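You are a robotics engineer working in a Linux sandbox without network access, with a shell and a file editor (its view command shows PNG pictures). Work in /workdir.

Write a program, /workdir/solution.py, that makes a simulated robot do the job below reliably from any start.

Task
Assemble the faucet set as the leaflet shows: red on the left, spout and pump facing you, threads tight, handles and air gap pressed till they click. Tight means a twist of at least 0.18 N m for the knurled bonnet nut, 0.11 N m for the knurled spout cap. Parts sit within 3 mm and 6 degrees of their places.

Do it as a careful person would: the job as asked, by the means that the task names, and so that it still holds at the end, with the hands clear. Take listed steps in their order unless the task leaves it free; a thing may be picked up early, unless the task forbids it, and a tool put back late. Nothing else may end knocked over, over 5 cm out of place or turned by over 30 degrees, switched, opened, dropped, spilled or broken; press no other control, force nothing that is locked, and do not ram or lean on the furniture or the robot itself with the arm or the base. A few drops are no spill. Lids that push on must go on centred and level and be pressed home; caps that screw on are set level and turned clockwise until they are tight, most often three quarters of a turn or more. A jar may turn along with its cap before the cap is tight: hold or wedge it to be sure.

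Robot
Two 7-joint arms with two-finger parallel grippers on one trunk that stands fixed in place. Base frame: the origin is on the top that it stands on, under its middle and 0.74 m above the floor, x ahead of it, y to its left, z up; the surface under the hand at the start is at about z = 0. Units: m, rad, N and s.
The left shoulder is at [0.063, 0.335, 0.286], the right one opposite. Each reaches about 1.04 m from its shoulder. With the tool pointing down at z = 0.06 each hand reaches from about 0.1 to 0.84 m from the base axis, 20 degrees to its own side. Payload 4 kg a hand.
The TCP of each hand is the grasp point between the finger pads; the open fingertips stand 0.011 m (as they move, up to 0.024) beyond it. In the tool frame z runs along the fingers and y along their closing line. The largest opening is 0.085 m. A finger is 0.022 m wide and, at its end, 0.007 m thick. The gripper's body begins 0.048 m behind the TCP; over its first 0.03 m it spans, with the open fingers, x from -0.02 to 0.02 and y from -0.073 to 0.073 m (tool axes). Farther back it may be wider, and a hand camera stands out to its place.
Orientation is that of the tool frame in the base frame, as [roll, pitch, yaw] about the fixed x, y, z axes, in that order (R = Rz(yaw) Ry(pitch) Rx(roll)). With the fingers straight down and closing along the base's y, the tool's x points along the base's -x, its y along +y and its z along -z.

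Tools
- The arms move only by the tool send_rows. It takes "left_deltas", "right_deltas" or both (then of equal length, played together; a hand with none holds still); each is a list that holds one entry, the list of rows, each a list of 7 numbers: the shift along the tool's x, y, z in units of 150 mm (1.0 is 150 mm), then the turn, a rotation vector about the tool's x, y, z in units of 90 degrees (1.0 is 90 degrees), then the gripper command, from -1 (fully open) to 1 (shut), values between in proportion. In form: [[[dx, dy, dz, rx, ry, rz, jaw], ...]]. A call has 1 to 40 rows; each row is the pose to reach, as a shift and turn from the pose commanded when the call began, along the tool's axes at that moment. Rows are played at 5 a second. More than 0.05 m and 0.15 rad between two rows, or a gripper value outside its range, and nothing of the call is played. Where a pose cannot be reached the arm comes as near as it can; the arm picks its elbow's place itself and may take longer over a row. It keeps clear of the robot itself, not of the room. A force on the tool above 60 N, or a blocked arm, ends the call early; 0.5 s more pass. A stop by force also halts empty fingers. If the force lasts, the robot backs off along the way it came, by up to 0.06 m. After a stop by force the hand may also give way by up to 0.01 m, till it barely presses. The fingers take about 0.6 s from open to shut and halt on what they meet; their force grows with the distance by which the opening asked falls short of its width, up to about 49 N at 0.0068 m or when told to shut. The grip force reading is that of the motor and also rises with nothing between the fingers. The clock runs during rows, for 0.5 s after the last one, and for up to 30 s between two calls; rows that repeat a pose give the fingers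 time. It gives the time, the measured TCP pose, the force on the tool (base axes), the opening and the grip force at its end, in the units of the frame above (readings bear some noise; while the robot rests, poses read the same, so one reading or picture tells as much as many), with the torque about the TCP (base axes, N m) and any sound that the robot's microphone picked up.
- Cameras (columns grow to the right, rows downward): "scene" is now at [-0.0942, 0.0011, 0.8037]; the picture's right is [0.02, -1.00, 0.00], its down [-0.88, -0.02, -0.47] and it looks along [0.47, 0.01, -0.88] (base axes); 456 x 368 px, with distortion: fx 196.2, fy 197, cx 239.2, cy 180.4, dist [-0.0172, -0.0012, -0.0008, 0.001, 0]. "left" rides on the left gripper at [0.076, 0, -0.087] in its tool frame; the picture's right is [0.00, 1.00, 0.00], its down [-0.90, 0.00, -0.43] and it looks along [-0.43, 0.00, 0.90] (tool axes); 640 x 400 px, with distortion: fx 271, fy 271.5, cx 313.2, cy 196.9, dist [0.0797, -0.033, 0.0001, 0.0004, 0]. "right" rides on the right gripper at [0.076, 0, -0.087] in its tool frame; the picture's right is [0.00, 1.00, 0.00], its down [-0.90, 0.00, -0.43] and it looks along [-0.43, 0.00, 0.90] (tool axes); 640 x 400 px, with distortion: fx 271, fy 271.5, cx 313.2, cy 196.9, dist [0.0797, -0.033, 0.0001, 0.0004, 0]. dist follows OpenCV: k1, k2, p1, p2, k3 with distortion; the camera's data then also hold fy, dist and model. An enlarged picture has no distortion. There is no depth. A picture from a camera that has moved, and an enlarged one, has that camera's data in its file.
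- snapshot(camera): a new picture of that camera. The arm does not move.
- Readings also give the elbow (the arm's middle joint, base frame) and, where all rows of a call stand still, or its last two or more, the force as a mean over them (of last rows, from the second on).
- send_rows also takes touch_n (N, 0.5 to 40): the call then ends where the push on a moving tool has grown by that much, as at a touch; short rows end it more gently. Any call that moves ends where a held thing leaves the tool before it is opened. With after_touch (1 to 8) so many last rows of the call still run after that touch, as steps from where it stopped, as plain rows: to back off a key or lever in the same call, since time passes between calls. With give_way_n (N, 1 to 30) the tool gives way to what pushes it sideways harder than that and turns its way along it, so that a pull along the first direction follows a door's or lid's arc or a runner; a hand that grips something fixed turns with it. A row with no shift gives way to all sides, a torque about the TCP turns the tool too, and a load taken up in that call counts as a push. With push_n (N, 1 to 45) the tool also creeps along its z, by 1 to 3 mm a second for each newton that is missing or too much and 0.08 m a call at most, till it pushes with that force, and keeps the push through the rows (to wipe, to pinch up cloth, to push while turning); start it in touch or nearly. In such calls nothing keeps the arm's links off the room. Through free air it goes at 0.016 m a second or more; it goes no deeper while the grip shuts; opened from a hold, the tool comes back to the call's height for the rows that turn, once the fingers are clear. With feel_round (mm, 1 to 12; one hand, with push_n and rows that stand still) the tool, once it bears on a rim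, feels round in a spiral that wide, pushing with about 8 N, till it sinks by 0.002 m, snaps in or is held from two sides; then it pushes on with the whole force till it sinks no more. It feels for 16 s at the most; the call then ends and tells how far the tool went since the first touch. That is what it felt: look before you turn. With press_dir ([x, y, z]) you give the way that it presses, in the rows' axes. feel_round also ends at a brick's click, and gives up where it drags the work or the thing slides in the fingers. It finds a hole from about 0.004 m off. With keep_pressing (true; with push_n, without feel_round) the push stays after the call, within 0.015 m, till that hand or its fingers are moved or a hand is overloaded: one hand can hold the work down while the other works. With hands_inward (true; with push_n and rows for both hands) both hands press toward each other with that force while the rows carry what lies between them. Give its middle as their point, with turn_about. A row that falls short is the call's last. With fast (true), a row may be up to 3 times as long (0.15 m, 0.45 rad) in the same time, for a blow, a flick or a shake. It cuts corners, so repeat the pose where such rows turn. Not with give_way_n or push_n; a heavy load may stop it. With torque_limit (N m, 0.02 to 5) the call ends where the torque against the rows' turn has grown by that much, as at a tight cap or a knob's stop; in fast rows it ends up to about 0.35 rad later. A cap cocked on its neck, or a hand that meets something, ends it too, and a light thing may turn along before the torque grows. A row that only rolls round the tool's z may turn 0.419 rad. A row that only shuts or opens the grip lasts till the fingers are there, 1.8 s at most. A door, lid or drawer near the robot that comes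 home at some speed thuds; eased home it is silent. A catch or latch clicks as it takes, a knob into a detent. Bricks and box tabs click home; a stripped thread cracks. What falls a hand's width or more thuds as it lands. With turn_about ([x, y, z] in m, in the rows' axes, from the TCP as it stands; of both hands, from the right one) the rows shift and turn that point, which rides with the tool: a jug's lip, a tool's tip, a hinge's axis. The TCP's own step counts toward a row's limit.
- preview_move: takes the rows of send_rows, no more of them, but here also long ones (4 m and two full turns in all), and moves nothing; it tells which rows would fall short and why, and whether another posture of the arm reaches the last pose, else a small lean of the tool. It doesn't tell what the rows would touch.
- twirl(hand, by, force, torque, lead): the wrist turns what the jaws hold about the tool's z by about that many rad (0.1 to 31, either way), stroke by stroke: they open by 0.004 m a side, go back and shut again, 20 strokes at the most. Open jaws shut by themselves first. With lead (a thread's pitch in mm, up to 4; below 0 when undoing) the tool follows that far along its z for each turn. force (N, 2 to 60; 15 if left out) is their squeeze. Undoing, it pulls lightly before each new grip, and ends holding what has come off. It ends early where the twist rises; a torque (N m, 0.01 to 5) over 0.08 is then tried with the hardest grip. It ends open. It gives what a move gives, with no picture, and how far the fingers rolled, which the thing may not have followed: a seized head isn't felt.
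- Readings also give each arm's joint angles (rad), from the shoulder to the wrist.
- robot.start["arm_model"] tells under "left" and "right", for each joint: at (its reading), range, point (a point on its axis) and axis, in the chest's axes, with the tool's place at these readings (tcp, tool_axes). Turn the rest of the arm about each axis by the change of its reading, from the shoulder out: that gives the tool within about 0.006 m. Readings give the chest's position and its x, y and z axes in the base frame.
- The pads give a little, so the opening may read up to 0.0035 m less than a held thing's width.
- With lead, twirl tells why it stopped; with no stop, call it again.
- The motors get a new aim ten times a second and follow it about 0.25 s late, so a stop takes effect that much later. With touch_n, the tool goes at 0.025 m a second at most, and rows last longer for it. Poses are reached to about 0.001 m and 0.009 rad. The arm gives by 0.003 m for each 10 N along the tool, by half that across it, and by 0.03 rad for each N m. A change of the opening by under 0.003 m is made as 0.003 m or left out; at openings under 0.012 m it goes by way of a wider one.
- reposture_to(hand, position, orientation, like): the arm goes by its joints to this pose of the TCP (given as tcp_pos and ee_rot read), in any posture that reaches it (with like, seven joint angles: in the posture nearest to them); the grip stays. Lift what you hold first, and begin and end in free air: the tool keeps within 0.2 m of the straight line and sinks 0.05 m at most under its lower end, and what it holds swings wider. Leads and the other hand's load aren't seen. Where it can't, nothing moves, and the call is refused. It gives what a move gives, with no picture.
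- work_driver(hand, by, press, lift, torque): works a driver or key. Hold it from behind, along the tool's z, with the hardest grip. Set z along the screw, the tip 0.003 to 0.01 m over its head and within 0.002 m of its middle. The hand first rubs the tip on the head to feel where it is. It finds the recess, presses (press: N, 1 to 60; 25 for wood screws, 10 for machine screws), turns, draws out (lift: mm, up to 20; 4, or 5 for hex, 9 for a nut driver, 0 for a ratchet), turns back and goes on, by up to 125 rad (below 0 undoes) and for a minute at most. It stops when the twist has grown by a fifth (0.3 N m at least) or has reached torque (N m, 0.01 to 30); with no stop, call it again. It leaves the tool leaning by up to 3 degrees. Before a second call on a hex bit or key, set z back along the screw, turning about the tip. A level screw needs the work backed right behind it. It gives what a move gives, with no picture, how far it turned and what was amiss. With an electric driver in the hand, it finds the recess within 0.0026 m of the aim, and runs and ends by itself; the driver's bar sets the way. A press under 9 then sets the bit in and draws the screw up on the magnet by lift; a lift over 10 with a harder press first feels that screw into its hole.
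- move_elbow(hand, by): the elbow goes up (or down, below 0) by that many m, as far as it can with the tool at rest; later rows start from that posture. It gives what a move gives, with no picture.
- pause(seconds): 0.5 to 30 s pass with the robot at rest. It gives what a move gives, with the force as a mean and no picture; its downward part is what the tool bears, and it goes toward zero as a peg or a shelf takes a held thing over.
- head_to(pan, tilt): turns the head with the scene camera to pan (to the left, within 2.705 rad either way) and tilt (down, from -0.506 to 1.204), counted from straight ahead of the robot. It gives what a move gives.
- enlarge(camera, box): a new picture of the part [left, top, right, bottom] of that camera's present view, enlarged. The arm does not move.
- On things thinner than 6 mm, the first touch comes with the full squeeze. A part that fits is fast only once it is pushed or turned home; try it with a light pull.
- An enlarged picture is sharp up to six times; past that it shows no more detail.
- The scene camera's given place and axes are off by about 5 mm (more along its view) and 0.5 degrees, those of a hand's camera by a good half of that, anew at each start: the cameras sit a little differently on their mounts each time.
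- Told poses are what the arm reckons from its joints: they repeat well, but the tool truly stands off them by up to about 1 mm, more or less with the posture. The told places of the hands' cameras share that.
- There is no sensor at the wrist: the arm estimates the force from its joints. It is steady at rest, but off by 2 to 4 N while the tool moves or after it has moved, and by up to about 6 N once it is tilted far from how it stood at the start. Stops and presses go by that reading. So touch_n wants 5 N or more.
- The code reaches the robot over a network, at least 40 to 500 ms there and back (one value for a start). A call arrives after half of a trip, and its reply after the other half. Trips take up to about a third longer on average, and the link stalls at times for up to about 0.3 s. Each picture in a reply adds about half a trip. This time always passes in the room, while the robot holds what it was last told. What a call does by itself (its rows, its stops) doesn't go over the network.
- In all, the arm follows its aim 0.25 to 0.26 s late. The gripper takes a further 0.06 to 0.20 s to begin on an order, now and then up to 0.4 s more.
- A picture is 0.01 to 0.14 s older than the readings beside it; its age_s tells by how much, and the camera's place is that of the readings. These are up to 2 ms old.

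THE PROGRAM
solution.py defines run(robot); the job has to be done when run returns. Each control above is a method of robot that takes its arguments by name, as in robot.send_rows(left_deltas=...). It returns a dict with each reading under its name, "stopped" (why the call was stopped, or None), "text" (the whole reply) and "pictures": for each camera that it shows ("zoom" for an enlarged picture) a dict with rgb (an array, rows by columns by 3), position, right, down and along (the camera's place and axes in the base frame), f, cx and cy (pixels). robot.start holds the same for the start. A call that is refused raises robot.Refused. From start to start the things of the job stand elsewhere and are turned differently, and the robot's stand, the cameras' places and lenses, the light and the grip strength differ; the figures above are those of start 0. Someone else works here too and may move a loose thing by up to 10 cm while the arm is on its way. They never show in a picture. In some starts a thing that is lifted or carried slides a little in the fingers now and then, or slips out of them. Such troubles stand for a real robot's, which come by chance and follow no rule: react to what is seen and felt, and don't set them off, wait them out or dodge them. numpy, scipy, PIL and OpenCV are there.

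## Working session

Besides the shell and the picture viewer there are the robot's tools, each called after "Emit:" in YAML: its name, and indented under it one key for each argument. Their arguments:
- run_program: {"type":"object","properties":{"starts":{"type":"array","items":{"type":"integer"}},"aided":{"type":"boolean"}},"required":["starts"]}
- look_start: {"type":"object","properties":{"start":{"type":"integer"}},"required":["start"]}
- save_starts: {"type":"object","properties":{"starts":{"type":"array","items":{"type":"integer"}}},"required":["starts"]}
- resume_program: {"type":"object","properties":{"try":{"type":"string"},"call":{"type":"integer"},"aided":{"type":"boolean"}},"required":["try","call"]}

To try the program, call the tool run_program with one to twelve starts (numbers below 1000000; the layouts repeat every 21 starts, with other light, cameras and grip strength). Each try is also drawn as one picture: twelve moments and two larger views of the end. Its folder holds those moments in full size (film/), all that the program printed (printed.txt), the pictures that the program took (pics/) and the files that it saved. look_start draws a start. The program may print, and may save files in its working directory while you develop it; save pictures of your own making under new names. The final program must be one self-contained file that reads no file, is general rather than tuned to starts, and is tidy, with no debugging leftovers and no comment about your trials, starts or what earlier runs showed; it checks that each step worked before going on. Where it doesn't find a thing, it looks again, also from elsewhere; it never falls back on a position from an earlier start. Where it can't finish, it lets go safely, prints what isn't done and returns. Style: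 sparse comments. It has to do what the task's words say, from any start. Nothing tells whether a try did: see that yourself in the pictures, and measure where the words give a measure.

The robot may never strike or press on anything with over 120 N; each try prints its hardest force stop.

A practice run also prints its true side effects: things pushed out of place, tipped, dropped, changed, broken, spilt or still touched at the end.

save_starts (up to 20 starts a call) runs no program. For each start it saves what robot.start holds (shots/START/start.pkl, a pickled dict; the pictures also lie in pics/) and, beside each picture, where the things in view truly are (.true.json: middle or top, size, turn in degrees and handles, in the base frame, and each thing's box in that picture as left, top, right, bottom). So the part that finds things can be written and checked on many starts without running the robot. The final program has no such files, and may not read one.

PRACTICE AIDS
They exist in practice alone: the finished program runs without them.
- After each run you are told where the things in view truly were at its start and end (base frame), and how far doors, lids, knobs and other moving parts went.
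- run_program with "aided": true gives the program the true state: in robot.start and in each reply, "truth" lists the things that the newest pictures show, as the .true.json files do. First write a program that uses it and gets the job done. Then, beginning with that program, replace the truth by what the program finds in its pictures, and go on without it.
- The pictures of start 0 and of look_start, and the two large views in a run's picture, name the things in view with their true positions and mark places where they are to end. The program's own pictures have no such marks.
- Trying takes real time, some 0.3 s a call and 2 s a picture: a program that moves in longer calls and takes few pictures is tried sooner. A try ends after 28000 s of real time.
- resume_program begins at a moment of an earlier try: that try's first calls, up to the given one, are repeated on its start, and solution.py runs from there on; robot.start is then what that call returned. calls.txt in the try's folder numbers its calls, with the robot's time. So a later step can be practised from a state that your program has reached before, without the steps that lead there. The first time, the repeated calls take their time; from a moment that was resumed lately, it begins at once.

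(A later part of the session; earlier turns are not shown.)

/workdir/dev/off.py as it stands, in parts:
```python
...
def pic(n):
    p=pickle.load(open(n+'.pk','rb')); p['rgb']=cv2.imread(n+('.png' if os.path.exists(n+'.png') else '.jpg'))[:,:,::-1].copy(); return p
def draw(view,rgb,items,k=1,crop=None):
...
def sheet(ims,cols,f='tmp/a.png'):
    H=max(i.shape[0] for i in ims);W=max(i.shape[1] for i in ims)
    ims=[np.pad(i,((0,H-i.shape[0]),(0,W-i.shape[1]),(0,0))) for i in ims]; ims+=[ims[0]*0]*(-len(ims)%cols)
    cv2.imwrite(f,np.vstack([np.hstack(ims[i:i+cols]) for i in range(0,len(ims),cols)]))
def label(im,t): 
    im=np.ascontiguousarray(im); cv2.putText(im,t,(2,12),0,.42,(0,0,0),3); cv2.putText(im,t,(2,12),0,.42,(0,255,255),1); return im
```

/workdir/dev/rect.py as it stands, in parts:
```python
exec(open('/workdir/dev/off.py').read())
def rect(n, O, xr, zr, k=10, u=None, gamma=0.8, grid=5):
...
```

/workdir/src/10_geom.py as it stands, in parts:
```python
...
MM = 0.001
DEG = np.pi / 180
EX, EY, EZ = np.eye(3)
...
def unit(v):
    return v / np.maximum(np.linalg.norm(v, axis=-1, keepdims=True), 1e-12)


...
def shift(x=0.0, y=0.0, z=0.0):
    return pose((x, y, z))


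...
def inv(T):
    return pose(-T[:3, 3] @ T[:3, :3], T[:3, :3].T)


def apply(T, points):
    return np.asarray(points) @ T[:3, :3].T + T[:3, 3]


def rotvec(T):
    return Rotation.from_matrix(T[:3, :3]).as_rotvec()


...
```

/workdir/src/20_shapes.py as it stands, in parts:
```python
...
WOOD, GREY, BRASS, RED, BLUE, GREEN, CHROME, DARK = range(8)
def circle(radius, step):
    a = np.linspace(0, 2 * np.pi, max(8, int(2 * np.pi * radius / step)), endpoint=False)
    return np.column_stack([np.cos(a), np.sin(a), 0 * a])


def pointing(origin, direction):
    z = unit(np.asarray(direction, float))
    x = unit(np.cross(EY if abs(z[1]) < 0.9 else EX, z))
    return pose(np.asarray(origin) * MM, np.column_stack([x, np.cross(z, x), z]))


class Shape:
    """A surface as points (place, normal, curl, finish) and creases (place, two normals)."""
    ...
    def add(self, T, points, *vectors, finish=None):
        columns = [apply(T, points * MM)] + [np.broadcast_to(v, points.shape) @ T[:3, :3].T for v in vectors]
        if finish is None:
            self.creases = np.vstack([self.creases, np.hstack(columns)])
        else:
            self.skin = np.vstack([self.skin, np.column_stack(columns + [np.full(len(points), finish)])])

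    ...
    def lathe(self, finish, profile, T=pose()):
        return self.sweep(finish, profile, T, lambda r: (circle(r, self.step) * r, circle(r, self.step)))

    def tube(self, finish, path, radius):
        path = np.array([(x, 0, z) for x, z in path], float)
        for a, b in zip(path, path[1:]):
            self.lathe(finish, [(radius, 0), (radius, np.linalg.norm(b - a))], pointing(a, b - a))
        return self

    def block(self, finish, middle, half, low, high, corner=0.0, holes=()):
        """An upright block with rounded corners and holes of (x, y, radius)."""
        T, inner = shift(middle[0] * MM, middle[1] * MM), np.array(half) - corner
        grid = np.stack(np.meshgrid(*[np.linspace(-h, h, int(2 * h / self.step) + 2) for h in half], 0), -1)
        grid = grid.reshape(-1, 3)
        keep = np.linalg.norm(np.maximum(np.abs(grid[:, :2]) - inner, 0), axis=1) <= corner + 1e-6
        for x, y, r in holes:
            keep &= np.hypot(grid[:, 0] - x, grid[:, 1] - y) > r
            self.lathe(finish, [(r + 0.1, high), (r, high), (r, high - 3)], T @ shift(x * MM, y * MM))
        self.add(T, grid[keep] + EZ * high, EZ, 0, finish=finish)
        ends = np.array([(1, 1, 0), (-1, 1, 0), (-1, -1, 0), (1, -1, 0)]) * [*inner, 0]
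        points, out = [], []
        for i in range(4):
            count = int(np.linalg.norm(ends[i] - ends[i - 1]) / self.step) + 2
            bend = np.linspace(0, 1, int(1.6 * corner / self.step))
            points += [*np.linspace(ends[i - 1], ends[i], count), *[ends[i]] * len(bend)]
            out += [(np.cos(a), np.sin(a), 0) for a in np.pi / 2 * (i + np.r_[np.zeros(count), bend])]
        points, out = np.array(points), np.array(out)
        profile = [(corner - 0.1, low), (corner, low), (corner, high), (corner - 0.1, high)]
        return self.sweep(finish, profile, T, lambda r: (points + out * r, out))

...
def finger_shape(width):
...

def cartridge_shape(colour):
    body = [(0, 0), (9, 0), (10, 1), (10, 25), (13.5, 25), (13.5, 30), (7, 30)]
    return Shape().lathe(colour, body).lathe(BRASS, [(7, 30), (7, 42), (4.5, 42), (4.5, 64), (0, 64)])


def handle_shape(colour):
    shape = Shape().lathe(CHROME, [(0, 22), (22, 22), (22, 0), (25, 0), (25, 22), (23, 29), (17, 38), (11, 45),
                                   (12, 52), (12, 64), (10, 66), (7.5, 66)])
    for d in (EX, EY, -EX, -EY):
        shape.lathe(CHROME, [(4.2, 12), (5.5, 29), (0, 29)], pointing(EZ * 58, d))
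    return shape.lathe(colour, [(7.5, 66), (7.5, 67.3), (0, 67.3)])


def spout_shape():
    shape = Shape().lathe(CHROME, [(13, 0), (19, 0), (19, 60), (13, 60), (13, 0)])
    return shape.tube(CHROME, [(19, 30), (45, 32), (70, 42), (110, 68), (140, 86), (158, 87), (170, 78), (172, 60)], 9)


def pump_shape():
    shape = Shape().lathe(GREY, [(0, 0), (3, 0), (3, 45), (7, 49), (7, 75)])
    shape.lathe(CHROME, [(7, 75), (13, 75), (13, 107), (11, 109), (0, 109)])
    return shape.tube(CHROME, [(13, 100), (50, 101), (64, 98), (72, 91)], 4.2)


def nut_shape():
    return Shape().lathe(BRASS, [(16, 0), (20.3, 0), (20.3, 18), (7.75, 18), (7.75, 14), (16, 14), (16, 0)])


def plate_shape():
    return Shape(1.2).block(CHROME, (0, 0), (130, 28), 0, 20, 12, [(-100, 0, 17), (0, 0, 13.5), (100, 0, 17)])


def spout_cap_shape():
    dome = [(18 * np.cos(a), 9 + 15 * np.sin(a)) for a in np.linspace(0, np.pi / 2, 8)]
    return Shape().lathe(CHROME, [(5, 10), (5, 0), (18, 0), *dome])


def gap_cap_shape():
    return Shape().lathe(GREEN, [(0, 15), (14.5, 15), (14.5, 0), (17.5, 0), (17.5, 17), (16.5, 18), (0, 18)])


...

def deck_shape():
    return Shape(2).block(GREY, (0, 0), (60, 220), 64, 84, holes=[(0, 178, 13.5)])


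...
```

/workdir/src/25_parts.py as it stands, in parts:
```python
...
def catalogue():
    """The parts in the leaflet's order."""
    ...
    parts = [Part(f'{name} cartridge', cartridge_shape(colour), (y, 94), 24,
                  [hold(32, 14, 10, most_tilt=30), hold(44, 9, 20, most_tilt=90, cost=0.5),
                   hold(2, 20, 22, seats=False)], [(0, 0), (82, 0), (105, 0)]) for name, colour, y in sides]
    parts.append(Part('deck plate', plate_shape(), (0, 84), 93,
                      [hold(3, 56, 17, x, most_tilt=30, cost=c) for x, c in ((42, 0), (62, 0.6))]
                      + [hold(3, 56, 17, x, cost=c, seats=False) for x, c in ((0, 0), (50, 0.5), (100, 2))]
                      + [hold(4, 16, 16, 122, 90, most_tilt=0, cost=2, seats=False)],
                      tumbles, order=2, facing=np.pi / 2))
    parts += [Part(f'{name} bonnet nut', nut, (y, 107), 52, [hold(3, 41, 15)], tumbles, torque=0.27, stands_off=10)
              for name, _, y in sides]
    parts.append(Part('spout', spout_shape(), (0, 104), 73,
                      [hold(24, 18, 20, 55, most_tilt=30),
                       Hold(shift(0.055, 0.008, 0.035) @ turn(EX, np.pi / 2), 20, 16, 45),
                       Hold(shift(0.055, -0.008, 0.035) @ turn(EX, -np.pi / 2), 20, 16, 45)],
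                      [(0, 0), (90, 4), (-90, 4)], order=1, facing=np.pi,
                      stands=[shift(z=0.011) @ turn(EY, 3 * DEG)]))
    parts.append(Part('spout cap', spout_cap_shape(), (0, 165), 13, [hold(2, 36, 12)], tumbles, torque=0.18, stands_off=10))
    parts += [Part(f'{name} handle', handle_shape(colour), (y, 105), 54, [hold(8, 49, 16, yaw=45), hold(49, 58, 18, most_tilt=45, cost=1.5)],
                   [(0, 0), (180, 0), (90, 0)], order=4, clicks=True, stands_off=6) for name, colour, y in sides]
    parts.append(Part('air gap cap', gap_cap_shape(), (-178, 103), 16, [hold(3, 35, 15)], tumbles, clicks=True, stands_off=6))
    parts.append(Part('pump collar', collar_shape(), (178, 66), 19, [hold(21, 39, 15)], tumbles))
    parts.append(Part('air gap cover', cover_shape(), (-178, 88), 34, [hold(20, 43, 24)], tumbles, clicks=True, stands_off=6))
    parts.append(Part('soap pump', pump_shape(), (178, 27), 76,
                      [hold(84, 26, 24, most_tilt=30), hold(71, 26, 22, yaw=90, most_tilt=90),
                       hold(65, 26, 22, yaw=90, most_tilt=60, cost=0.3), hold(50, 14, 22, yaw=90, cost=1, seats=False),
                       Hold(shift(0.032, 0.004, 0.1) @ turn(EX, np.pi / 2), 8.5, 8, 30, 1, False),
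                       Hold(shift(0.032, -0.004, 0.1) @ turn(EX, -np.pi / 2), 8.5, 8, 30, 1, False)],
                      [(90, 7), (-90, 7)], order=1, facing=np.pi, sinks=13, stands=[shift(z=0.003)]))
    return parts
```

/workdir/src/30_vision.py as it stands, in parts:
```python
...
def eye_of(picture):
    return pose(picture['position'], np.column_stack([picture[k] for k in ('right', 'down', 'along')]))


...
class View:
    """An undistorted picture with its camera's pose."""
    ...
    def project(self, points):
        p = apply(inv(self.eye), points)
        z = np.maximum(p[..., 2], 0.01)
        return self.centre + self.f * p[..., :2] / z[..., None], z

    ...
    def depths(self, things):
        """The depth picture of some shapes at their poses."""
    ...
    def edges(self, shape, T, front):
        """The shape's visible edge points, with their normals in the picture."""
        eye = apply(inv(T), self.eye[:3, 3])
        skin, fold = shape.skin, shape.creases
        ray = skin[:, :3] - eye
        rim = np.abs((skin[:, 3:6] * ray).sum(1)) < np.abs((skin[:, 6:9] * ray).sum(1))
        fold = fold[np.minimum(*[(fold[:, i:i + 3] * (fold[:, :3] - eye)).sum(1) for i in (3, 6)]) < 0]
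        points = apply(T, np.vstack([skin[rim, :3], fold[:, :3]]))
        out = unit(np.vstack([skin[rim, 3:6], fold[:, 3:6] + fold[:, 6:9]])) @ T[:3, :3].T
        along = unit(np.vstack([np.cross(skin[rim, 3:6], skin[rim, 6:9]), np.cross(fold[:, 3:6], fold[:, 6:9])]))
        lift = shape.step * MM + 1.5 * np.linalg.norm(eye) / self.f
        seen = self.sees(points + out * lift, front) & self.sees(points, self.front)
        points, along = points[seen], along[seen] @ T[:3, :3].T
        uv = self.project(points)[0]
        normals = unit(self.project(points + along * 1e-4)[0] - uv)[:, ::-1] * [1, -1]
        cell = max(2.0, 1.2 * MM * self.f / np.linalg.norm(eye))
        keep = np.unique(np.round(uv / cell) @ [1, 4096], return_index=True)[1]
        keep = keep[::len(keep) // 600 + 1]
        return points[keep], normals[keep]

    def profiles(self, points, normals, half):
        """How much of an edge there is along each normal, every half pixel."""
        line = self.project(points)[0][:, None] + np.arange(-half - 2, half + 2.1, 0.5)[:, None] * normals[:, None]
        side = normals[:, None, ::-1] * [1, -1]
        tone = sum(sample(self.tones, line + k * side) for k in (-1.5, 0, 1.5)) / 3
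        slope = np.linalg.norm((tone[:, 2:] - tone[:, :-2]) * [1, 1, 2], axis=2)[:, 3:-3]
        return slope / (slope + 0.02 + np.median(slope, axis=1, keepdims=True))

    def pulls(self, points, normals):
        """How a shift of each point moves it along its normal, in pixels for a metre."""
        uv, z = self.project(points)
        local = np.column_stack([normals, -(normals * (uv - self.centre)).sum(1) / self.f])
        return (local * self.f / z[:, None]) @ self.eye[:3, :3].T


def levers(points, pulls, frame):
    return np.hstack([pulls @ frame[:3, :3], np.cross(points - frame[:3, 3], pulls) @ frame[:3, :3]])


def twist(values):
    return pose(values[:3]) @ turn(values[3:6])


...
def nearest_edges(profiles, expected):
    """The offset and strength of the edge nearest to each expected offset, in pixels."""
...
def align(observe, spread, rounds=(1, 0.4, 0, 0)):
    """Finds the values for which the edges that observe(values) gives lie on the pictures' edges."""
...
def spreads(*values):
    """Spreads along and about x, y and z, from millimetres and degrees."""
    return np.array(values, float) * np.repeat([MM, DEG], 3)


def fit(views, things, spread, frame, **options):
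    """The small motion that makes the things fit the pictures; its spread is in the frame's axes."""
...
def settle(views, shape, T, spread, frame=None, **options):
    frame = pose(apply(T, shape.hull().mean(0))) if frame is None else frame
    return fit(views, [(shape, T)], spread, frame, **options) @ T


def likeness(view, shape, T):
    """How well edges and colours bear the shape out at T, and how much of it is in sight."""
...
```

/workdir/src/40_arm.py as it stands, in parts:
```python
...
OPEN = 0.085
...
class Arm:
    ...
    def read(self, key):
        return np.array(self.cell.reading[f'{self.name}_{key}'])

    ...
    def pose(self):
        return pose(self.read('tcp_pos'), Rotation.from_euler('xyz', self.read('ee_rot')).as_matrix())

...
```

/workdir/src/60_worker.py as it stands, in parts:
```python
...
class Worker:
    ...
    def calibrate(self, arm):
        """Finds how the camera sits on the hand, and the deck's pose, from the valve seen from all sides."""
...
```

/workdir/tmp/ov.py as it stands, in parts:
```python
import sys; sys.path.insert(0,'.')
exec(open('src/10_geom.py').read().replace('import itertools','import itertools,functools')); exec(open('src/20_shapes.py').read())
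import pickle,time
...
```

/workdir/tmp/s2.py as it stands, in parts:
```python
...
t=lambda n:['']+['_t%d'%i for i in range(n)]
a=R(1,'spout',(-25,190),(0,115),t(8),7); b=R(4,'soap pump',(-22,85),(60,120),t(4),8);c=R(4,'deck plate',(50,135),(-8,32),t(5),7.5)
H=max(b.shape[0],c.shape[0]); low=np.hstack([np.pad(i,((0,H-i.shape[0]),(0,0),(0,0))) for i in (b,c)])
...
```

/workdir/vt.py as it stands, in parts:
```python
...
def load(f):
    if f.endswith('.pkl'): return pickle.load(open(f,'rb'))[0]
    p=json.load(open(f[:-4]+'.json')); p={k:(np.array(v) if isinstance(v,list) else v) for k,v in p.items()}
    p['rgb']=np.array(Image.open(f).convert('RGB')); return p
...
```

View /workdir/tmp/b.png

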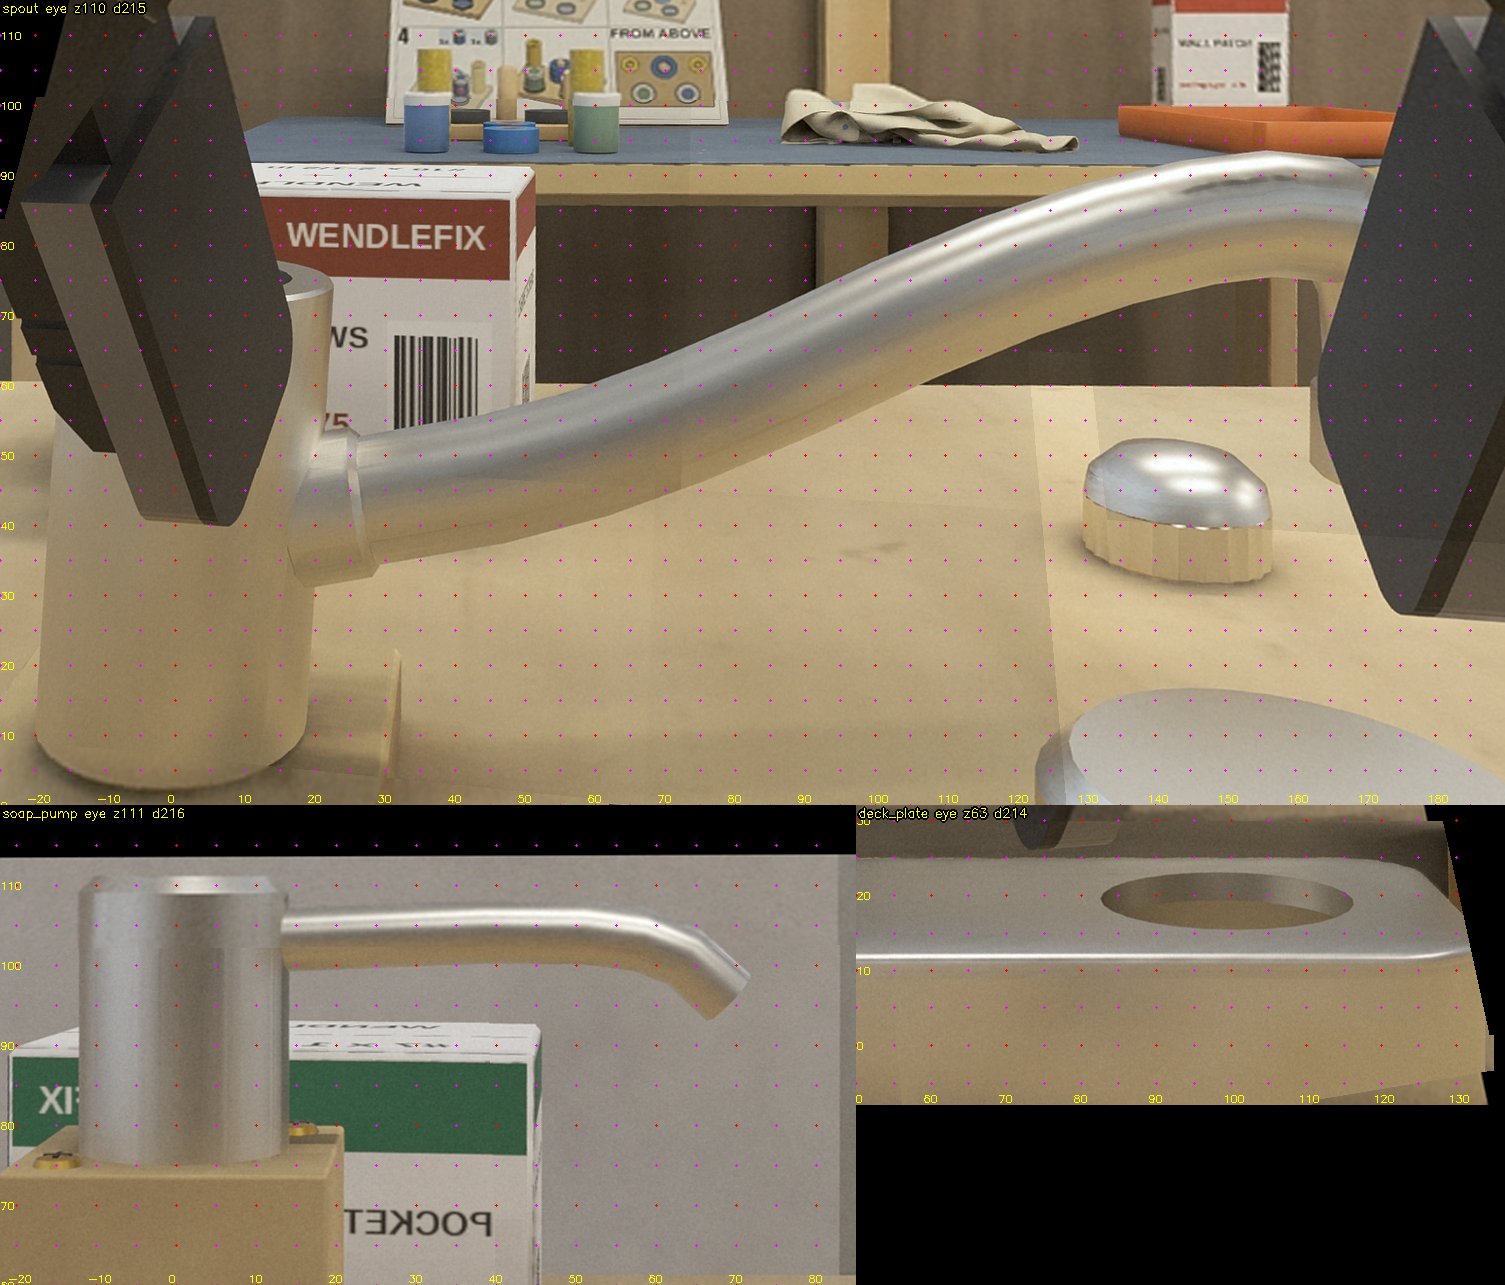

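View /workdir/tmp/a.png

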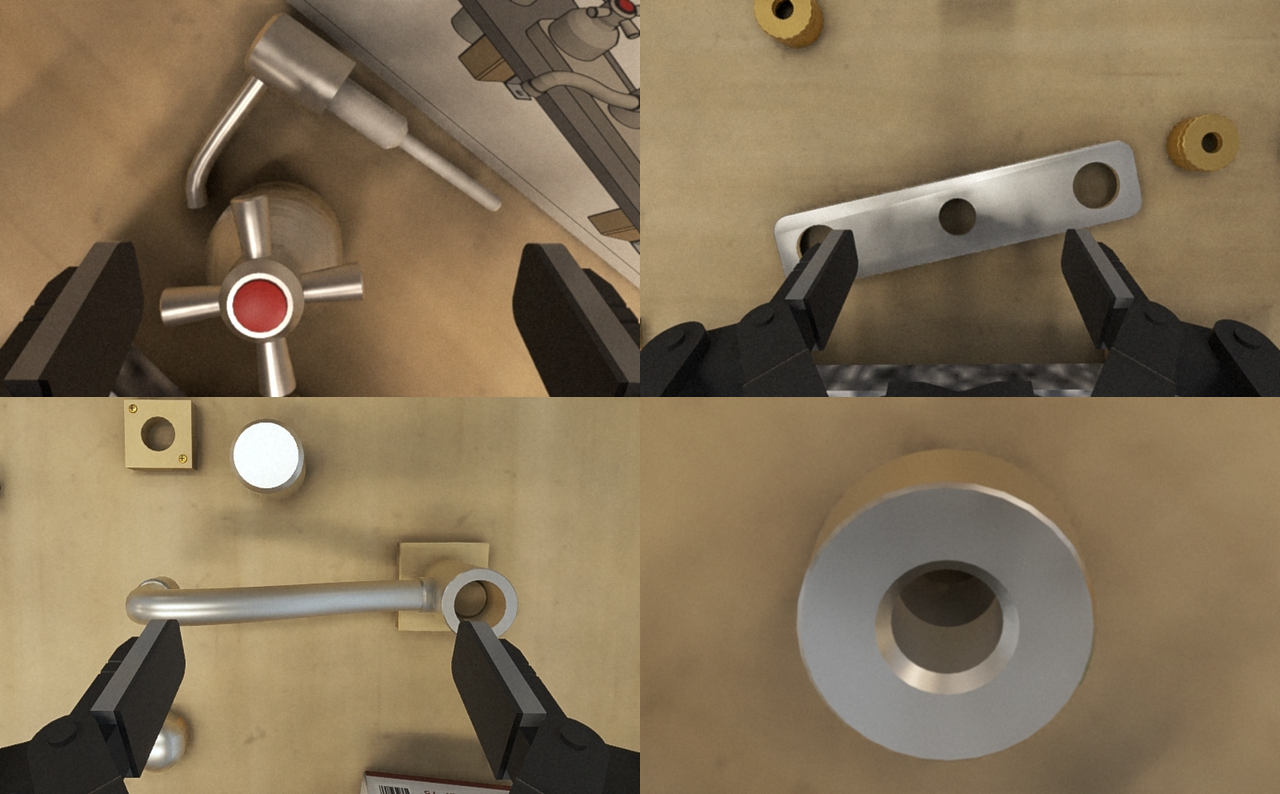

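```bash
cd /workdir && python3 - <<'E'
s=open('src/20_shapes.py').read()
i=s.index('def cartridge_shape'); j=s.index('def deck_shape')
s=s[:i]+'''def cartridge_shape(colour):
    shape = Shape().lathe(colour, [(0, 0), (9, 0), (10, 1), (10, 25), (13.5, 25), (13.5, 29), (7, 29)])
    return shape.lathe(BRASS, [(7, 29), (7, 41), (5.5, 42.5), (4.4, 42.5), (4.4, 62.7), (3.2, 64), (0, 64)])


def handle_shape(colour):
    shape = Shape().lathe(CHROME, [(0, 22), (22, 22), (22, 0), (25, 0), (24, 27), (20.5, 33), (11.5, 41), (10.3, 47),
                                   (11.8, 52), (11.8, 64), (9, 66.5), (7.5, 66.5)])
    for d in (EX, EY, -EX, -EY):
        shape.lathe(CHROME, [(4, 11.5), (5.4, 28.5), (4.9, 29), (0, 29)], pointing(EZ * 58.5, d))
    return shape.lathe(colour, [(7.5, 66.5), (7.3, 67), (0, 67.5)])


def spout_shape():
    shape = Shape().lathe(CHROME, [(13, 0), (19, 0), (19, 63.4), (18.4, 64), (13, 64), (13, 0)])
    shape.lathe(CHROME, [(10.6, 0), (10.6, 8), (9, 9)], pointing((16, 0, 33.2), (1, 0, 0.17)))
    shape.lathe(CHROME, [(0, 0), (10.5, 0), (10.5, 15), (9, 15)], shift(0.17, 0, 0.046))
    return shape.tube(CHROME, [(24.7, 34.7), (38, 37.4), (58, 43.3), (77.5, 52.3), (97, 63), (116.5, 72.4), (136, 79.1),
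                               (153, 82.3), (162, 81.3), (168, 77), (170, 70), (170, 61)], 9)


def pump_shape():
    shape = Shape().lathe(GREY, [(0, 0), (3, 0), (3, 45), (5, 45), (7.1, 47), (7.1, 75)])
    shape.lathe(CHROME, [(7.1, 75), (13, 75), (13, 107.3), (11.3, 109), (0, 109)])
    return shape.tube(CHROME, [(13, 100.5), (49, 101.2), (57, 100.5), (63, 97.5), (67.5, 93.3)], 3.6)


def nut_shape():
    return Shape().lathe(BRASS, [(16, 0), (20.3, 0), (20.3, 17.4), (19.7, 18), (7.5, 18), (7.5, 13), (16, 13), (16, 0)]
                         ).seam(20.3, 13)


def plate_shape():
    return Shape(1.2).block(CHROME, (0, 0), (130, 28), 0, 20, 12, [(-100, 0, 17), (0, 0, 13.5), (100, 0, 17)])


def spout_cap_shape():
    return Shape().lathe(CHROME, [(5, 10), (5, 0), (18.3, 0), (18.3, 10.5), (17.2, 16.5), (11.7, 21.6), (0, 24)]
                         ).seam(18.3, 10.5)


def gap_cap_shape():
    return Shape().lathe(GREEN, [(0, 13), (14.5, 13), (14.5, 0), (17.4, 0), (17.4, 16), (15.5, 18), (0, 18)]
                         ).seam(17.4, 13)


def cover_shape():
    return Shape().lathe(CHROME, [(0, 40), (19, 40), (19, 0), (21.5, 0), (21.5, 43), (17.5, 46), (0, 46)]).seam(21.5, 40)


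def collar_shape():
    return Shape().lathe(CHROME, [(7.5, 0), (12.6, 0), (12.6, 18), (19.9, 18), (19.9, 35.3), (19.2, 36), (9.5, 36),
                                  (7.5, 34), (7.5, 0)])


def valve_shape():
    """The valve body and the air gap, about the foot of the spout's post."""
    shape = Shape().block(BRASS, (0, 0), (14, 117), 84, 89, 5)
    for y in (-0.1, 0.1):
        shape.lathe(BRASS, [(14.8, 92), (14.8, 109.5), (15.4, 110), (15.4, 118.2), (14.5, 119), (12, 119),
                            (10.5, 117.5), (10.5, 94), (0, 94)], shift(y=y))
    shape.lathe(BRASS, [(12.3, 92), (12.3, 165), (8.7, 168), (4.7, 168), (4.7, 178), (3.7, 179), (0, 179)])
    shape.seam(12.3, 115).seam(12.3, 154.5)
    return shape.lathe(GREY, [(19.8, 84), (19.8, 87), (13.8, 87), (13.8, 117), (11.8, 119), (0, 119)], shift(y=-0.178))


'''+s[j:]
s=s.replace('''    def tube(self''','''    def seam(self, radius, height):
        """A line that shows all round a wall."""
        out = circle(radius, self.step)
        self.add(pose(), out * radius + EZ * height, out, out)
        return self

    def tube(self''')
open('src/20_shapes.py','w').write(s)
s=open('src/30_vision.py').read()
s=s.replace('''        along = unit(np.vstack([np.cross(skin[rim, 3:6], skin[rim, 6:9]), np.cross(fold[:, 3:6], fold[:, 6:9])]))
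''','''        along = unit(np.vstack([np.cross(skin[rim, 3:6], skin[rim, 6:9]), np.cross(fold[:, 3:6], fold[:, 6:9])]))
''')
open('src/30_vision.py','w').write(s)
s=open('src/20_shapes.py').read()
s=s.replace("out * radius + EZ * height, out, out)","out * radius + EZ * height, out, out + EZ * 0.01)")
open('src/20_shapes.py','w').write(s)
E
cat > tmp/v3.py <<'E'
exec(open('dev/off.py').read())
V=valve_shape(); ims=[]
for n in sorted(glob.glob('runs/010_start1/v*calibrate.pk'))[5:9]:
    p=pic(n[:-3]); v=View(p,eye_of(p),p['wood']); T=settle([v],V,shift(.365),spreads(2,2,2,.3,.3,.3))
    print(T[:3,3]/MM,rotvec(T)/DEG,likeness(v,V,T)); ims.append(draw(v,p['rgb'],[(V,T)],1.25))
sheet(ims,2)
E
OMP_NUM_THREADS=1 python3 tmp/v3.py
```

```text
[364.56   2.1   -1.36] [-0.02  0.01 -0.24] (np.float64(0.750974060165305), np.float64(0.8629338127743049), np.float64(0.7318015021044542))
[363.21   1.55  -1.94] [ 0.12  0.2  -0.13] (np.float64(0.8341771012330328), np.float64(0.9366028800266637), np.float64(0.5438401791832114))
[363.73   0.83  -1.48] [ 0.15  0.04 -0.14] (np.float64(0.8262785812489872), np.float64(0.9396017946002316), np.float64(0.5745264304169769))
[365.5    1.26  -1.67] [ 0.07 -0.16 -0.42] (np.float64(0.8698230049064161), np.float64(0.7795396009413521), np.float64(0.5598034821213416))
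```

View /workdir/tmp/a.png

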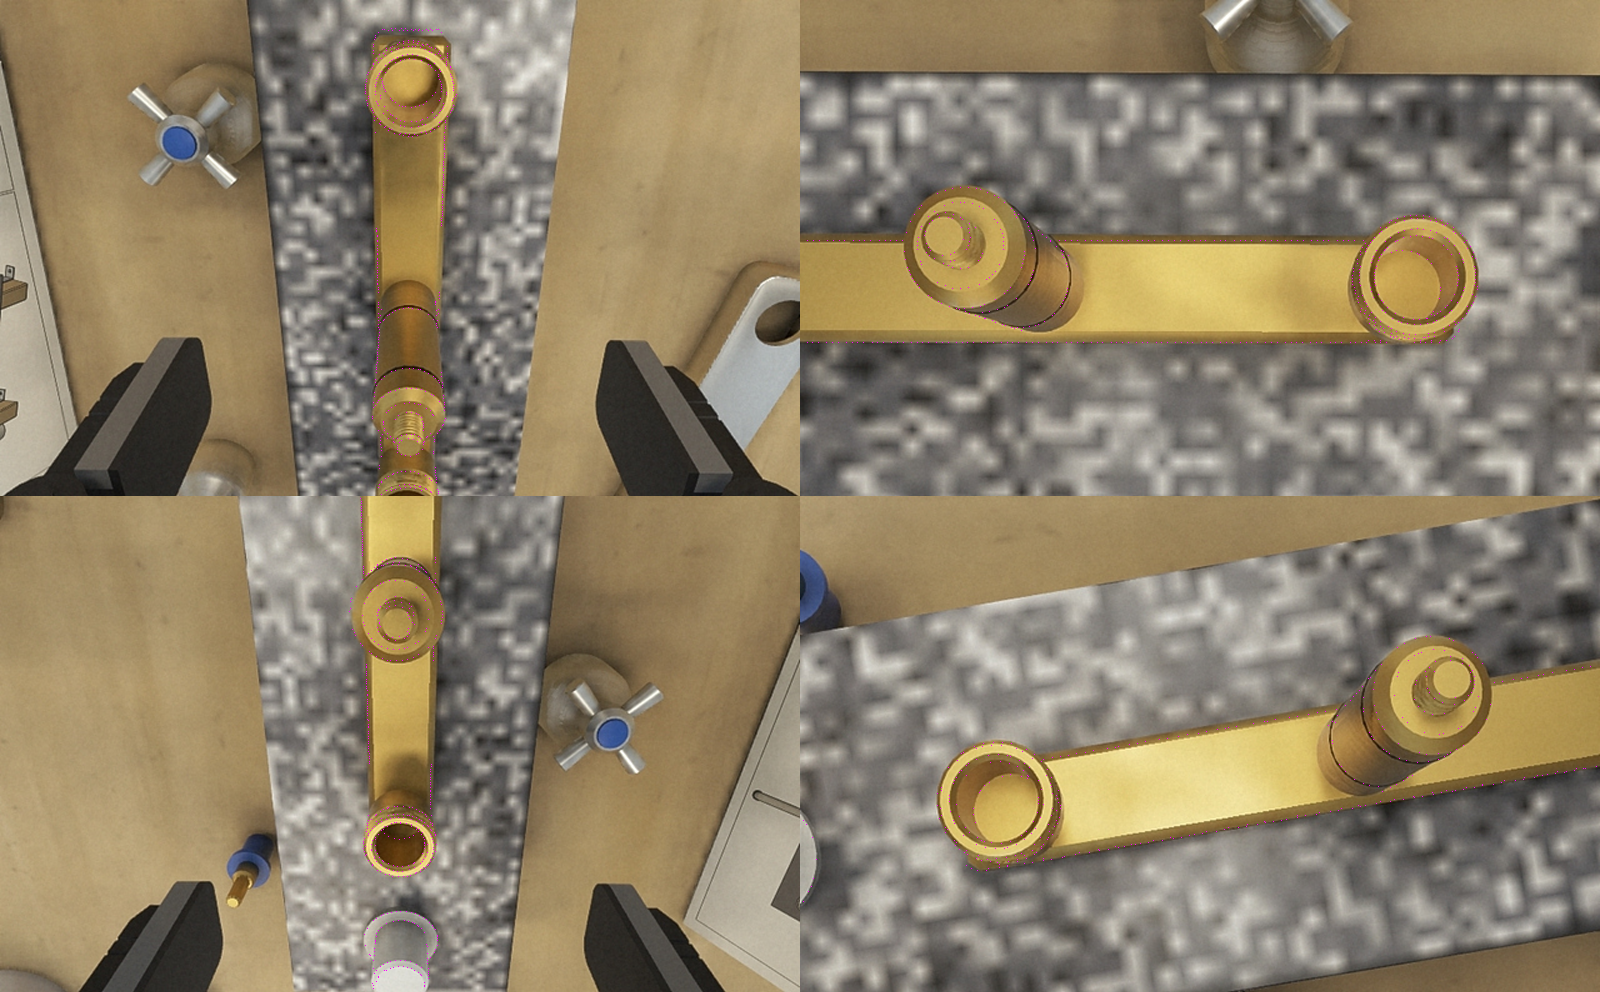

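```bash
cd /workdir && python3 - <<'E'
s=open('src/20_shapes.py').read()
s=s.replace('''    def block(self, finish, middle, half, low, high, corner=0.0, holes=()):
        """An upright block with rounded corners and holes of (x, y, radius)."""
        T, inner = shift(middle[0] * MM, middle[1] * MM), np.array(half) - corner
        grid = np.stack(np.meshgrid(*[np.linspace(-h, h, int(2 * h / self.step) + 2) for h in half], 0), -1)
        grid = grid.reshape(-1, 3)
        keep = np.linalg.norm(np.maximum(np.abs(grid[:, :2]) - inner, 0), axis=1) <= corner + 1e-6
''','''    def block(self, finish, middle, half, low, high, corner=0.0, bevel=0.1, holes=()):
        """An upright block with rounded corners, a bevelled top and holes of (x, y, radius)."""
        T, inner = shift(middle[0] * MM, middle[1] * MM), np.array(half) - corner
        grid = np.stack(np.meshgrid(*[np.linspace(-h, h, int(2 * h / self.step) + 2) for h in half], 0), -1)
        grid = grid.reshape(-1, 3)
        keep = np.linalg.norm(np.maximum(np.abs(grid[:, :2]) - inner, 0), axis=1) <= max(corner - bevel, 0) + 1e-6
''')
s=s.replace("profile = [(corner - 0.1, low), (corner, low), (corner, high), (corner - 0.1, high)]",
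"profile = [(corner - 0.1, low), (corner, low), (corner, high - bevel), (corner - bevel, high), (corner - bevel - 0.1, high)]\n        profile = profile if bevel > 0.1 else profile[:2] + [(corner, high), profile[-1]]")
s=s.replace("block(BRASS, (0, 0), (14, 117), 84, 89, 5)","block(BRASS, (0, 0), (14, 114), 87, 92, 3, 3)")
s=s.replace("0, 20, 12, [(-100, 0, 17), (0, 0, 13.5), (100, 0, 17)])","0, 20, 12, 1, [(-100, 0, 17), (0, 0, 13.5), (100, 0, 17)])")
s=s.replace("(self.add(T, points + EZ * a[1]","(self.add(T, points + EZ * a[1]")
open('src/20_shapes.py','w').write(s)
E
cat > dev/refine.py <<'E'
exec(open('/workdir/dev/off.py').read())
_sw=Shape.sweep
def sweep(self,finish,profile,T,rim):
    self.__dict__.setdefault('prof',[]).append((np.array(profile,float),T,rim)); return _sw(self,finish,profile,T,rim)
Shape.sweep=sweep
def refine(shape,obs,fixed=(),sig=0.7,pr=(2.5,.6)):
    """obs: list of (view,T). prints suggested changes of each distinct number"""
    segs=[]
    for pf,T,rim in shape.prof:
        if len(rim(5.0)[0])!=len(circle(5.0,shape.step)): continue
        tag='%d'%abs(round(T[1,3]/MM)) if T[2,2]>.99 else 'x'
        for a,b in zip(pf,pf[1:]): segs.append((tag,a,b,T))
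    keys=sorted({(t,k,v[i]) for t,a,b,_ in segs for v in (a,b) for i,k in enumerate('rz')}); idx={k:i for i,k in enumerate(keys)}
    data=[]
    for v,T in obs:
        P,N=v.edges(shape,T,v.depths([(shape,T)]))
        if len(P)<20: continue
        pu=v.pulls(P,N); L=apply(inv(T),P); J=np.zeros((len(P),len(keys))); best=np.full(len(P),.15)
        for tag,a,b,S in segs:
            q=apply(inv(S),L)/MM; r=np.hypot(q[:,0],q[:,1]); rz=np.column_stack([r,q[:,2]]); t=np.clip((rz-a)@(b-a)/((b-a)@(b-a)),0,1)
            d=np.linalg.norm(a+t[:,None]*(b-a)-rz,axis=1); m=d<best; best[m]=d[m]; R=(T@S)[:3,:3]
            pr_=(pu*(unit(q*[1,1,0])@R.T)).sum(1)*MM; pz=pu@R[:,2]*MM; J[m]=0
            for e,w in ((a,1-t),(b,t)):
                J[m,idx[tag,'r',e[0]]]+=(pr_*w)[m]; J[m,idx[tag,'z',e[1]]]+=(pz*w)[m]
        c=pose(P.mean(0)); ppm=MM*v.f/v.project(P)[1]
        data.append((v.profiles(P,N,12),J*sig,levers(P,pu,c)*spreads(*[pr[0]]*3,*[pr[1]]*3),ppm))
    n=len(keys); x=np.zeros(n); ys=np.zeros((len(data),6)); prior=np.eye(n)
    for k,i in idx.items():
        if k[2]==0 or k in fixed or k[1:] in fixed: prior[i,i]=1e4
    for f in (3,2,1.5,1,1,1,1):
        A=prior.copy(); b=np.zeros(n); back=[]; cnt=np.zeros(n); res=[]
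        for (pf,J,K,ppm),y in zip(data,ys):
            e=J@x+K@y; o,s=nearest_edges(pf,e); sl=.5+.1*ppm; w=.1*(s/sl/(1+((o-e)/(f*sl))**2))**2
            H=np.linalg.inv(K.T@(K*w[:,None])+np.eye(6)); C=J.T@(K*w[:,None]); g=K.T@(w*o)
            A+=J.T@(J*w[:,None])-C@H@C.T; b+=J.T@(w*o)-C@H@g; back.append((H,C,g)); res.append(np.mean(np.abs(o-e)<sl))
        x=np.linalg.solve(A,b); ys=np.array([H@(g-C.T@x) for H,C,g in back])
    sd=np.sqrt(np.diag(np.linalg.inv(A)))*sig
    print('  views',len(data),'inl %.2f'%np.mean(res),' '.join('%s%s%g>%.2f%s'%('' if k[0]=='0' else k[0]+':',k[1],k[2],k[2]+x[i]*sig,'?' if sd[i]>.15 else '') for k,i in idx.items() if sd[i]<.4 and prior[i,i]<10))
def look(n,shape,T,hide=()):
    p=pic(n); v=View(p,p['eye'],p['wood']); v.front=v.depths([(finger_shape(p['width']),p['tool'])]+list(hide))
    for s in (3,1): T=settle([v],shape,T,spreads(s,s,s,s/2,s/2,s/2))
    return v,T,likeness(v,shape,T)
E
cat > tmp/r1.py <<'E'
exec(open('dev/refine.py').read())
V=valve_shape(); obs=[]
for n in glob.glob('runs/010_start*/v*calibrate.pk')+[f for k in ('socket','post','gap1') for f in glob.glob('runs/010_start*/b_%s*.pk'%k)]:
    v,T,l=look(n[:-3],V,shift(.365,.05*('start0' in n)))
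    if l[0]>.5: obs.append((v,T))
refine(V,obs,fixed=[('100','z',119)])
E
cat > tmp/r2.py <<'E'
exec(open('dev/refine.py').read())
cat={p.name:p for p in catalogue()}
fx={'cartridge':[('r',13.5)],'bonnet nut':[('z',18)],'spout cap':[('r',18.3)],'handle':[('r',25)],'air gap cap':[('r',17.4)],'air gap cover':[('r',21.5)],'pump collar':[('z',36)],'spout':[('r',19)],'soap pump':[('r',13)]}
for key in sys.argv[1:] or fx:
    obs=[]; names=[n for n in cat if n.endswith(key)]; sh=cat[names[0]].shape; ls=[]
    for nm in names:
        fs=[f for f in glob.glob('runs/010_start*/b_%s*.pk'%nm.replace(' ','_')) if not (key=='spout' and 'cap' in f)]
        fs+=[f for f in glob.glob('runs/009_start*/v*_s[pi]*.pk') if 'place' not in f and pickle.load(open(f,'rb'))['job']==nm][:12]
        for f in fs:
            p=pickle.load(open(f,'rb')); T=p['parts'][nm][0]
            if T is None or p['f']*MM/np.linalg.norm(T[:3,3]-p['eye'][:3,3])<2.5: continue
            v,T,l=look(f[:-3],sh,T); ls.append(l[0])
            if l[0]>.5: obs.append((v,T))
    print(key,np.sort(ls)); refine(sh,obs,fixed=fx[key],pr=(2.5,1.5))
E
export OMP_NUM_THREADS=1; (python3 tmp/r1.py > tmp/r1.txt 2>&1 &) ; python3 tmp/r2.py; cat tmp/r1.txt
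```

```text
cartridge [0.74 0.77 0.77 0.77 0.8  0.81 0.81 0.81 0.83 0.84 0.84 0.85 0.85 0.86 0.86 0.88 0.88 0.88 0.89 0.89 0.89 0.9  0.9  0.92 0.92 0.94 0.95 0.95 0.95 0.96 0.96 0.97 0.98]
  views 33 inl 0.80 r3.2>3.19 r4.4>4.34 r5.5>5.50 r7>7.02 r10>9.98 z1>0.20? z25>25.38? z29>29.45? z41>40.68? z42.5>42.38? z62.7>62.33? z64>63.57?
bonnet nut [0.19 0.67 0.77 0.78 0.82 0.83 0.83 0.87 0.87 0.87 0.88 0.88 0.88 0.88 0.88 0.89 0.9  0.9  0.92 0.93 0.94 0.95 0.95 0.95 0.95 0.97 0.99 0.99]
  views 27 inl 0.62 r7.5>7.54 r16>16.08? r19.7>19.85 r20.3>20.22 z13>13.84? z17.4>17.20
spout cap [0.68 0.7  0.78 0.83 0.84 0.84 0.87 0.87 0.89 0.9 ]
  views 10 inl 0.70 r11.7>11.66? r17.2>17.28 z10.5>10.77 z16.5>16.45? z21.6>21.59? z24>24.15?
handle [0.69 0.77 0.78 0.79 0.8  0.82 0.85 0.85 0.86 0.86 0.86 0.87 0.89 0.89 0.92]
  views 15 inl 0.76 r7.3>7.38 r9>8.94 r10.3>10.50? r11.5>11.41 r11.8>11.85 r20.5>20.54? r24>24.30 z27>26.79? z41>41.16? z64>64.32 z66.5>67.47 z67>67.47 x:r4>4.11 x:r4.9>4.73 x:r5.4>5.38 x:z28.5>28.11 x:z29>28.90
air gap cap [0.68 0.75 0.75 0.82 0.88 0.96 0.96 0.98 1.   1.  ]
  views 10 inl 0.83 r15.5>15.46 z16>15.73 z18>17.73
air gap cover [0.97 0.98 0.98 0.98 1.   1.  ]
  views 6 inl 0.97 z43>42.99? z46>46.13?
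pump collar [0.92 0.92 0.96 0.98 0.98 0.99]
  views 6 inl 0.88 r7.5>7.46 r9.5>9.49 r12.6>12.66 r19.2>19.32 r19.9>19.86 z18>17.84 z34>33.95? z35.3>35.02
spout [0.   0.   0.68 0.79 0.81 0.83 0.83 0.86 0.87 0.88 0.91 0.91 0.92 0.92 0.94 0.94 0.95 0.95 0.99 0.99 0.99 0.99 1.   1.  ]
  views 22 inl 0.74 r13>12.70? r18.4>18.48? z63.4>63.78? z64>64.51? x:r9>8.98 x:r10.6>10.65? x:z8>8.37?
soap pump [0.22 0.26 0.52 0.56 0.68 0.75 0.77 0.8  0.83 0.85]
  views 8 inl 0.67 r3>2.95? r7.1>7.13? z47>46.98? z75>74.94? z107.3>106.90? z109>108.98? x:r3.6>3.40
  views 56 inl 0.67 r3.7>3.68 r4.7>4.83 r8.7>9.53 r12.3>12.27 z92>92.06 z165>165.03 z168>168.07 z178>177.87? z179>178.98? 100:r10.5>10.63 100:r12>11.84 100:r14.5>14.48 100:r14.8>14.80 100:r15.4>15.43 100:z92>92.11? 100:z109.5>109.70 100:z110>110.31 100:z117.5>117.38 100:z118.2>118.20 178:r11.8>12.01? 178:r13.8>13.98 178:r19.8>19.94 178:z87>87.21? 178:z117>117.04 178:z119>119.14
```

```bash
cd /workdir && python3 - <<'E'
s=open('src/20_shapes.py').read()
for a,b in [("[(0, 0), (9, 0), (10, 1), (10, 25), (13.5, 25), (13.5, 29), (7, 29)]","[(0, 0), (9.4, 0), (10, 0.6), (10, 25.3), (13.5, 25.3), (13.5, 29.4), (7, 29.4)]"),
("[(7, 29), (7, 41), (5.5, 42.5), (4.4, 42.5), (4.4, 62.7), (3.2, 64), (0, 64)]","[(7, 29.4), (7, 40.8), (5.5, 42.4), (4.35, 42.4), (4.35, 62.4), (3.2, 63.6), (0, 63.6)]"),
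("(25, 0), (24, 27), (20.5, 33), (11.5, 41), (10.3, 47),\n                                   (11.8, 52), (11.8, 64), (9, 66.5), (7.5, 66.5)]","(25, 0), (24.3, 27), (20.5, 33), (11.4, 41),\n                                   (10.5, 47), (11.9, 52), (11.9, 64.3), (9, 67.3), (7.4, 67.3)]"),
("[(4, 11.5), (5.4, 28.5), (4.9, 29), (0, 29)]","[(4.1, 11.5), (5.4, 28.2), (4.7, 29), (0, 29)]"),
("return shape.lathe(colour, [(7.5, 66.5), (7.3, 67), (0, 67.5)])","return shape.lathe(colour, [(7.4, 67.3), (0, 67.6)]).seam(7.4, 67.3, EZ)"),
("[(13, 0), (19, 0), (19, 63.4), (18.4, 64), (13, 64), (13, 0)]","[(12.8, 0), (19, 0), (19, 63.6), (18.4, 64.2), (12.8, 64.2), (12.8, 0)]"),
("(13, 107.3)","(13, 107)"),("(67.5, 93.3)], 3.6","(67.5, 93.3)], 3.5"),
("[(16, 0), (20.3, 0), (20.3, 17.4), (19.7, 18), (7.5, 18), (7.5, 13), (16, 13), (16, 0)]\n                         ).seam(20.3, 13)","[(16, 0), (20.25, 0), (20.25, 17.3), (19.8, 18), (7.5, 18), (7.5, 13), (16, 13), (16, 0)]\n                         ).seam(20.25, 13.6)"),
("(18.3, 10.5), (17.2, 16.5)","(18.3, 10.7), (17.2, 16.5)"),("seam(18.3, 10.5)","seam(18.3, 10.7)"),
("(17.4, 16), (15.5, 18), (0, 18)]","(17.4, 15.8), (15.5, 17.8), (0, 17.8)]"),
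("(19.9, 35.3), (19.2, 36)","(19.9, 35.2), (19.3, 36)"),
("(15.4, 118.2), (14.5, 119), (12, 119),\n                            (10.5, 117.5), (10.5, 94)","(15.4, 118.2), (14.5, 119), (11.9, 119),\n                            (10.6, 117.5), (10.6, 94)"),
("(8.7, 168), (4.7, 168), (4.7, 178)","(9.5, 168), (4.8, 168), (4.8, 178)"),
("[(19.8, 84), (19.8, 87), (13.8, 87), (13.8, 117), (11.8, 119), (0, 119)]","[(20, 84), (20, 87), (14, 87), (14, 117), (12, 119), (0, 119)]"),
('''    def seam(self, radius, height):
        """A line that shows all round a wall."""
        out = circle(radius, self.step)
        self.add(pose(), out * radius + EZ * height, out, out + EZ * 0.01)''','''    def seam(self, radius, height, slope=0):
        """A line that shows all round a wall or, with a slope, on a top."""
        out = circle(radius, self.step)
        self.add(pose(), out * radius + EZ * height, unit(out + EZ * 30 * slope), unit(out + EZ * (60 * slope + 0.01)))'''),
("seam(7.4, 67.3, EZ)","seam(7.4, 67.3, 1)")]:
    assert a in s,a; s=s.replace(a,b)
open('src/20_shapes.py','w').write(s)
E
cat > tmp/c1.py <<'E'
exec(open('dev/off.py').read())
V=valve_shape()
def cal(ps,T0):
    views=[View(p,eye_of(p),p['wood']) for p in ps]
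    for v,p in zip(views,ps): v.front=v.depths([(finger_shape(p.get('width',OPEN)),p['tool'])])
    eyes=[v.eye for v in views]
    def observe(values):
        T=T0@twist(values)
        for view,eye in zip(views,eyes):
            view.eye=eye@twist(values[6:]); points,normals=view.edges(V,T,view.depths([(V,T)])); pulls=view.pulls(points,normals)
            yield view,points,normals,np.hstack([levers(points,pulls,T),-levers(points,pulls,view.eye)])
    x=align(observe,np.r_[spreads(6,6,.7,.1,.1,.8),spreads(2,2,3,.3,.3,.3)],(1,.5,.25,.1,0,0)); list(observe(x)); T=T0@twist(x)
    per=[]
    for v in views:
        c=pose(apply(T,(0,.06*np.sign(v.eye[1,3]-T[1,3]),.12))); D=inv(c)@fit([v],[(V,T)],spreads(1,1,1,.3,.3,.3),c,rounds=(.5,0,0))@c; per.append(np.r_[D[:3,3]/MM,rotvec(D)/DEG])
    return x,[likeness(v,V,T)[0] for v in views],np.array(per)
if __name__=='__main__':
  for d,F in (('010_start1',0),('010_start4',0),('010_start0',.05)):
    ps=[pic(n[:-3]) for n in sorted(glob.glob('runs/%s/v*calibrate.pk'%d))]
    for cam in ('left','right'):
        x,l,per=cal([p for p in ps if p['cam']==cam],shift(.365,F)); print(d,cam,x[:3]/MM,x[3:6]/DEG,'mount',x[6:9]/MM,x[9:]/DEG,np.array(l),'rms',per.std(0))
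        pickle.dump(twist(x[6:]),open('runs/%s/mount_%s.p'%(d,cam),'wb'))
E
OMP_NUM_THREADS=1 python3 tmp/c1.py; cat > tmp/s2.py <<'E'
exec(open('dev/off.py').read())
ims=[]
for d,c,o in (('1','right',10),('1','right',35),('4','left',35),('4','left',60)):
    p=pic('runs/010_start%s/b_fingers_%s_%d'%(d,c,o)); v=View(p,eye_of(p)@pickle.load(open('runs/010_start%s/mount_%s.p'%(d,c),'rb')),p['wood'])
    ims.append(label(draw(v,(255*(p['rgb']/255)**.6).astype(np.uint8),[(finger_shape(p['width']),p['tool'])]),'%.1f'%(p['width']/MM)))
sheet(ims,2)
E
python3 tmp/s2.py
```

```text
010_start1 left [ 1.62 -0.02 -0.5 ] [-0.01 -0.03 -0.15] mount [ 0.7  -0.11 -1.21] [-0.07  0.04 -0.02] [0.69 0.63 0.6  0.62 0.57] rms [0.62 0.29 0.28 0.08 0.19 0.06]
010_start1 right [ 0.33  1.36 -0.3 ] [ 0.04 -0.1  -0.63] mount [ 0.28 -0.73 -1.61] [-0.12 -0.04 -0.08] [0.75 0.71 0.83 0.82 0.86] rms [0.34 0.13 0.15 0.04 0.25 0.18]
010_start4 left [-0.1  -1.1  -0.34] [-0.02  0.03 -0.02] mount [ 0.54 -0.35  0.39] [0.07 0.03 0.02] [0.77 0.71 0.72 0.73 0.68] rms [0.39 0.23 0.21 0.07 0.26 0.05]
010_start4 right [ 0.6   0.28 -0.23] [-0.01  0.01  0.02] mount [-0.4  -0.59  3.78] [ 0.01 -0.19 -0.08] [0.62 0.73 0.68 0.7  0.57] rms [0.91 0.48 0.08 0.12 0.09 0.08]
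010_start0 left [-0.41 -0.45  0.15] [ 0.   -0.04 -0.14] mount [-1.56 -1.12  4.24] [ 0.28 -0.09 -0.04] [0.64 0.63 0.72 0.75 0.7 ] rms [0.67 0.43 0.17 0.03 0.11 0.04]
010_start0 right [ 0.14 -1.4   0.01] [ 0.01 -0.03 -0.22] mount [ 1.06 -1.93 -1.4 ] [-0.12 -0.01 -0.08] [0.56 0.63 0.75 0.52 0.87] rms [0.91 0.48 0.13 0.07 0.15 0.06]
```

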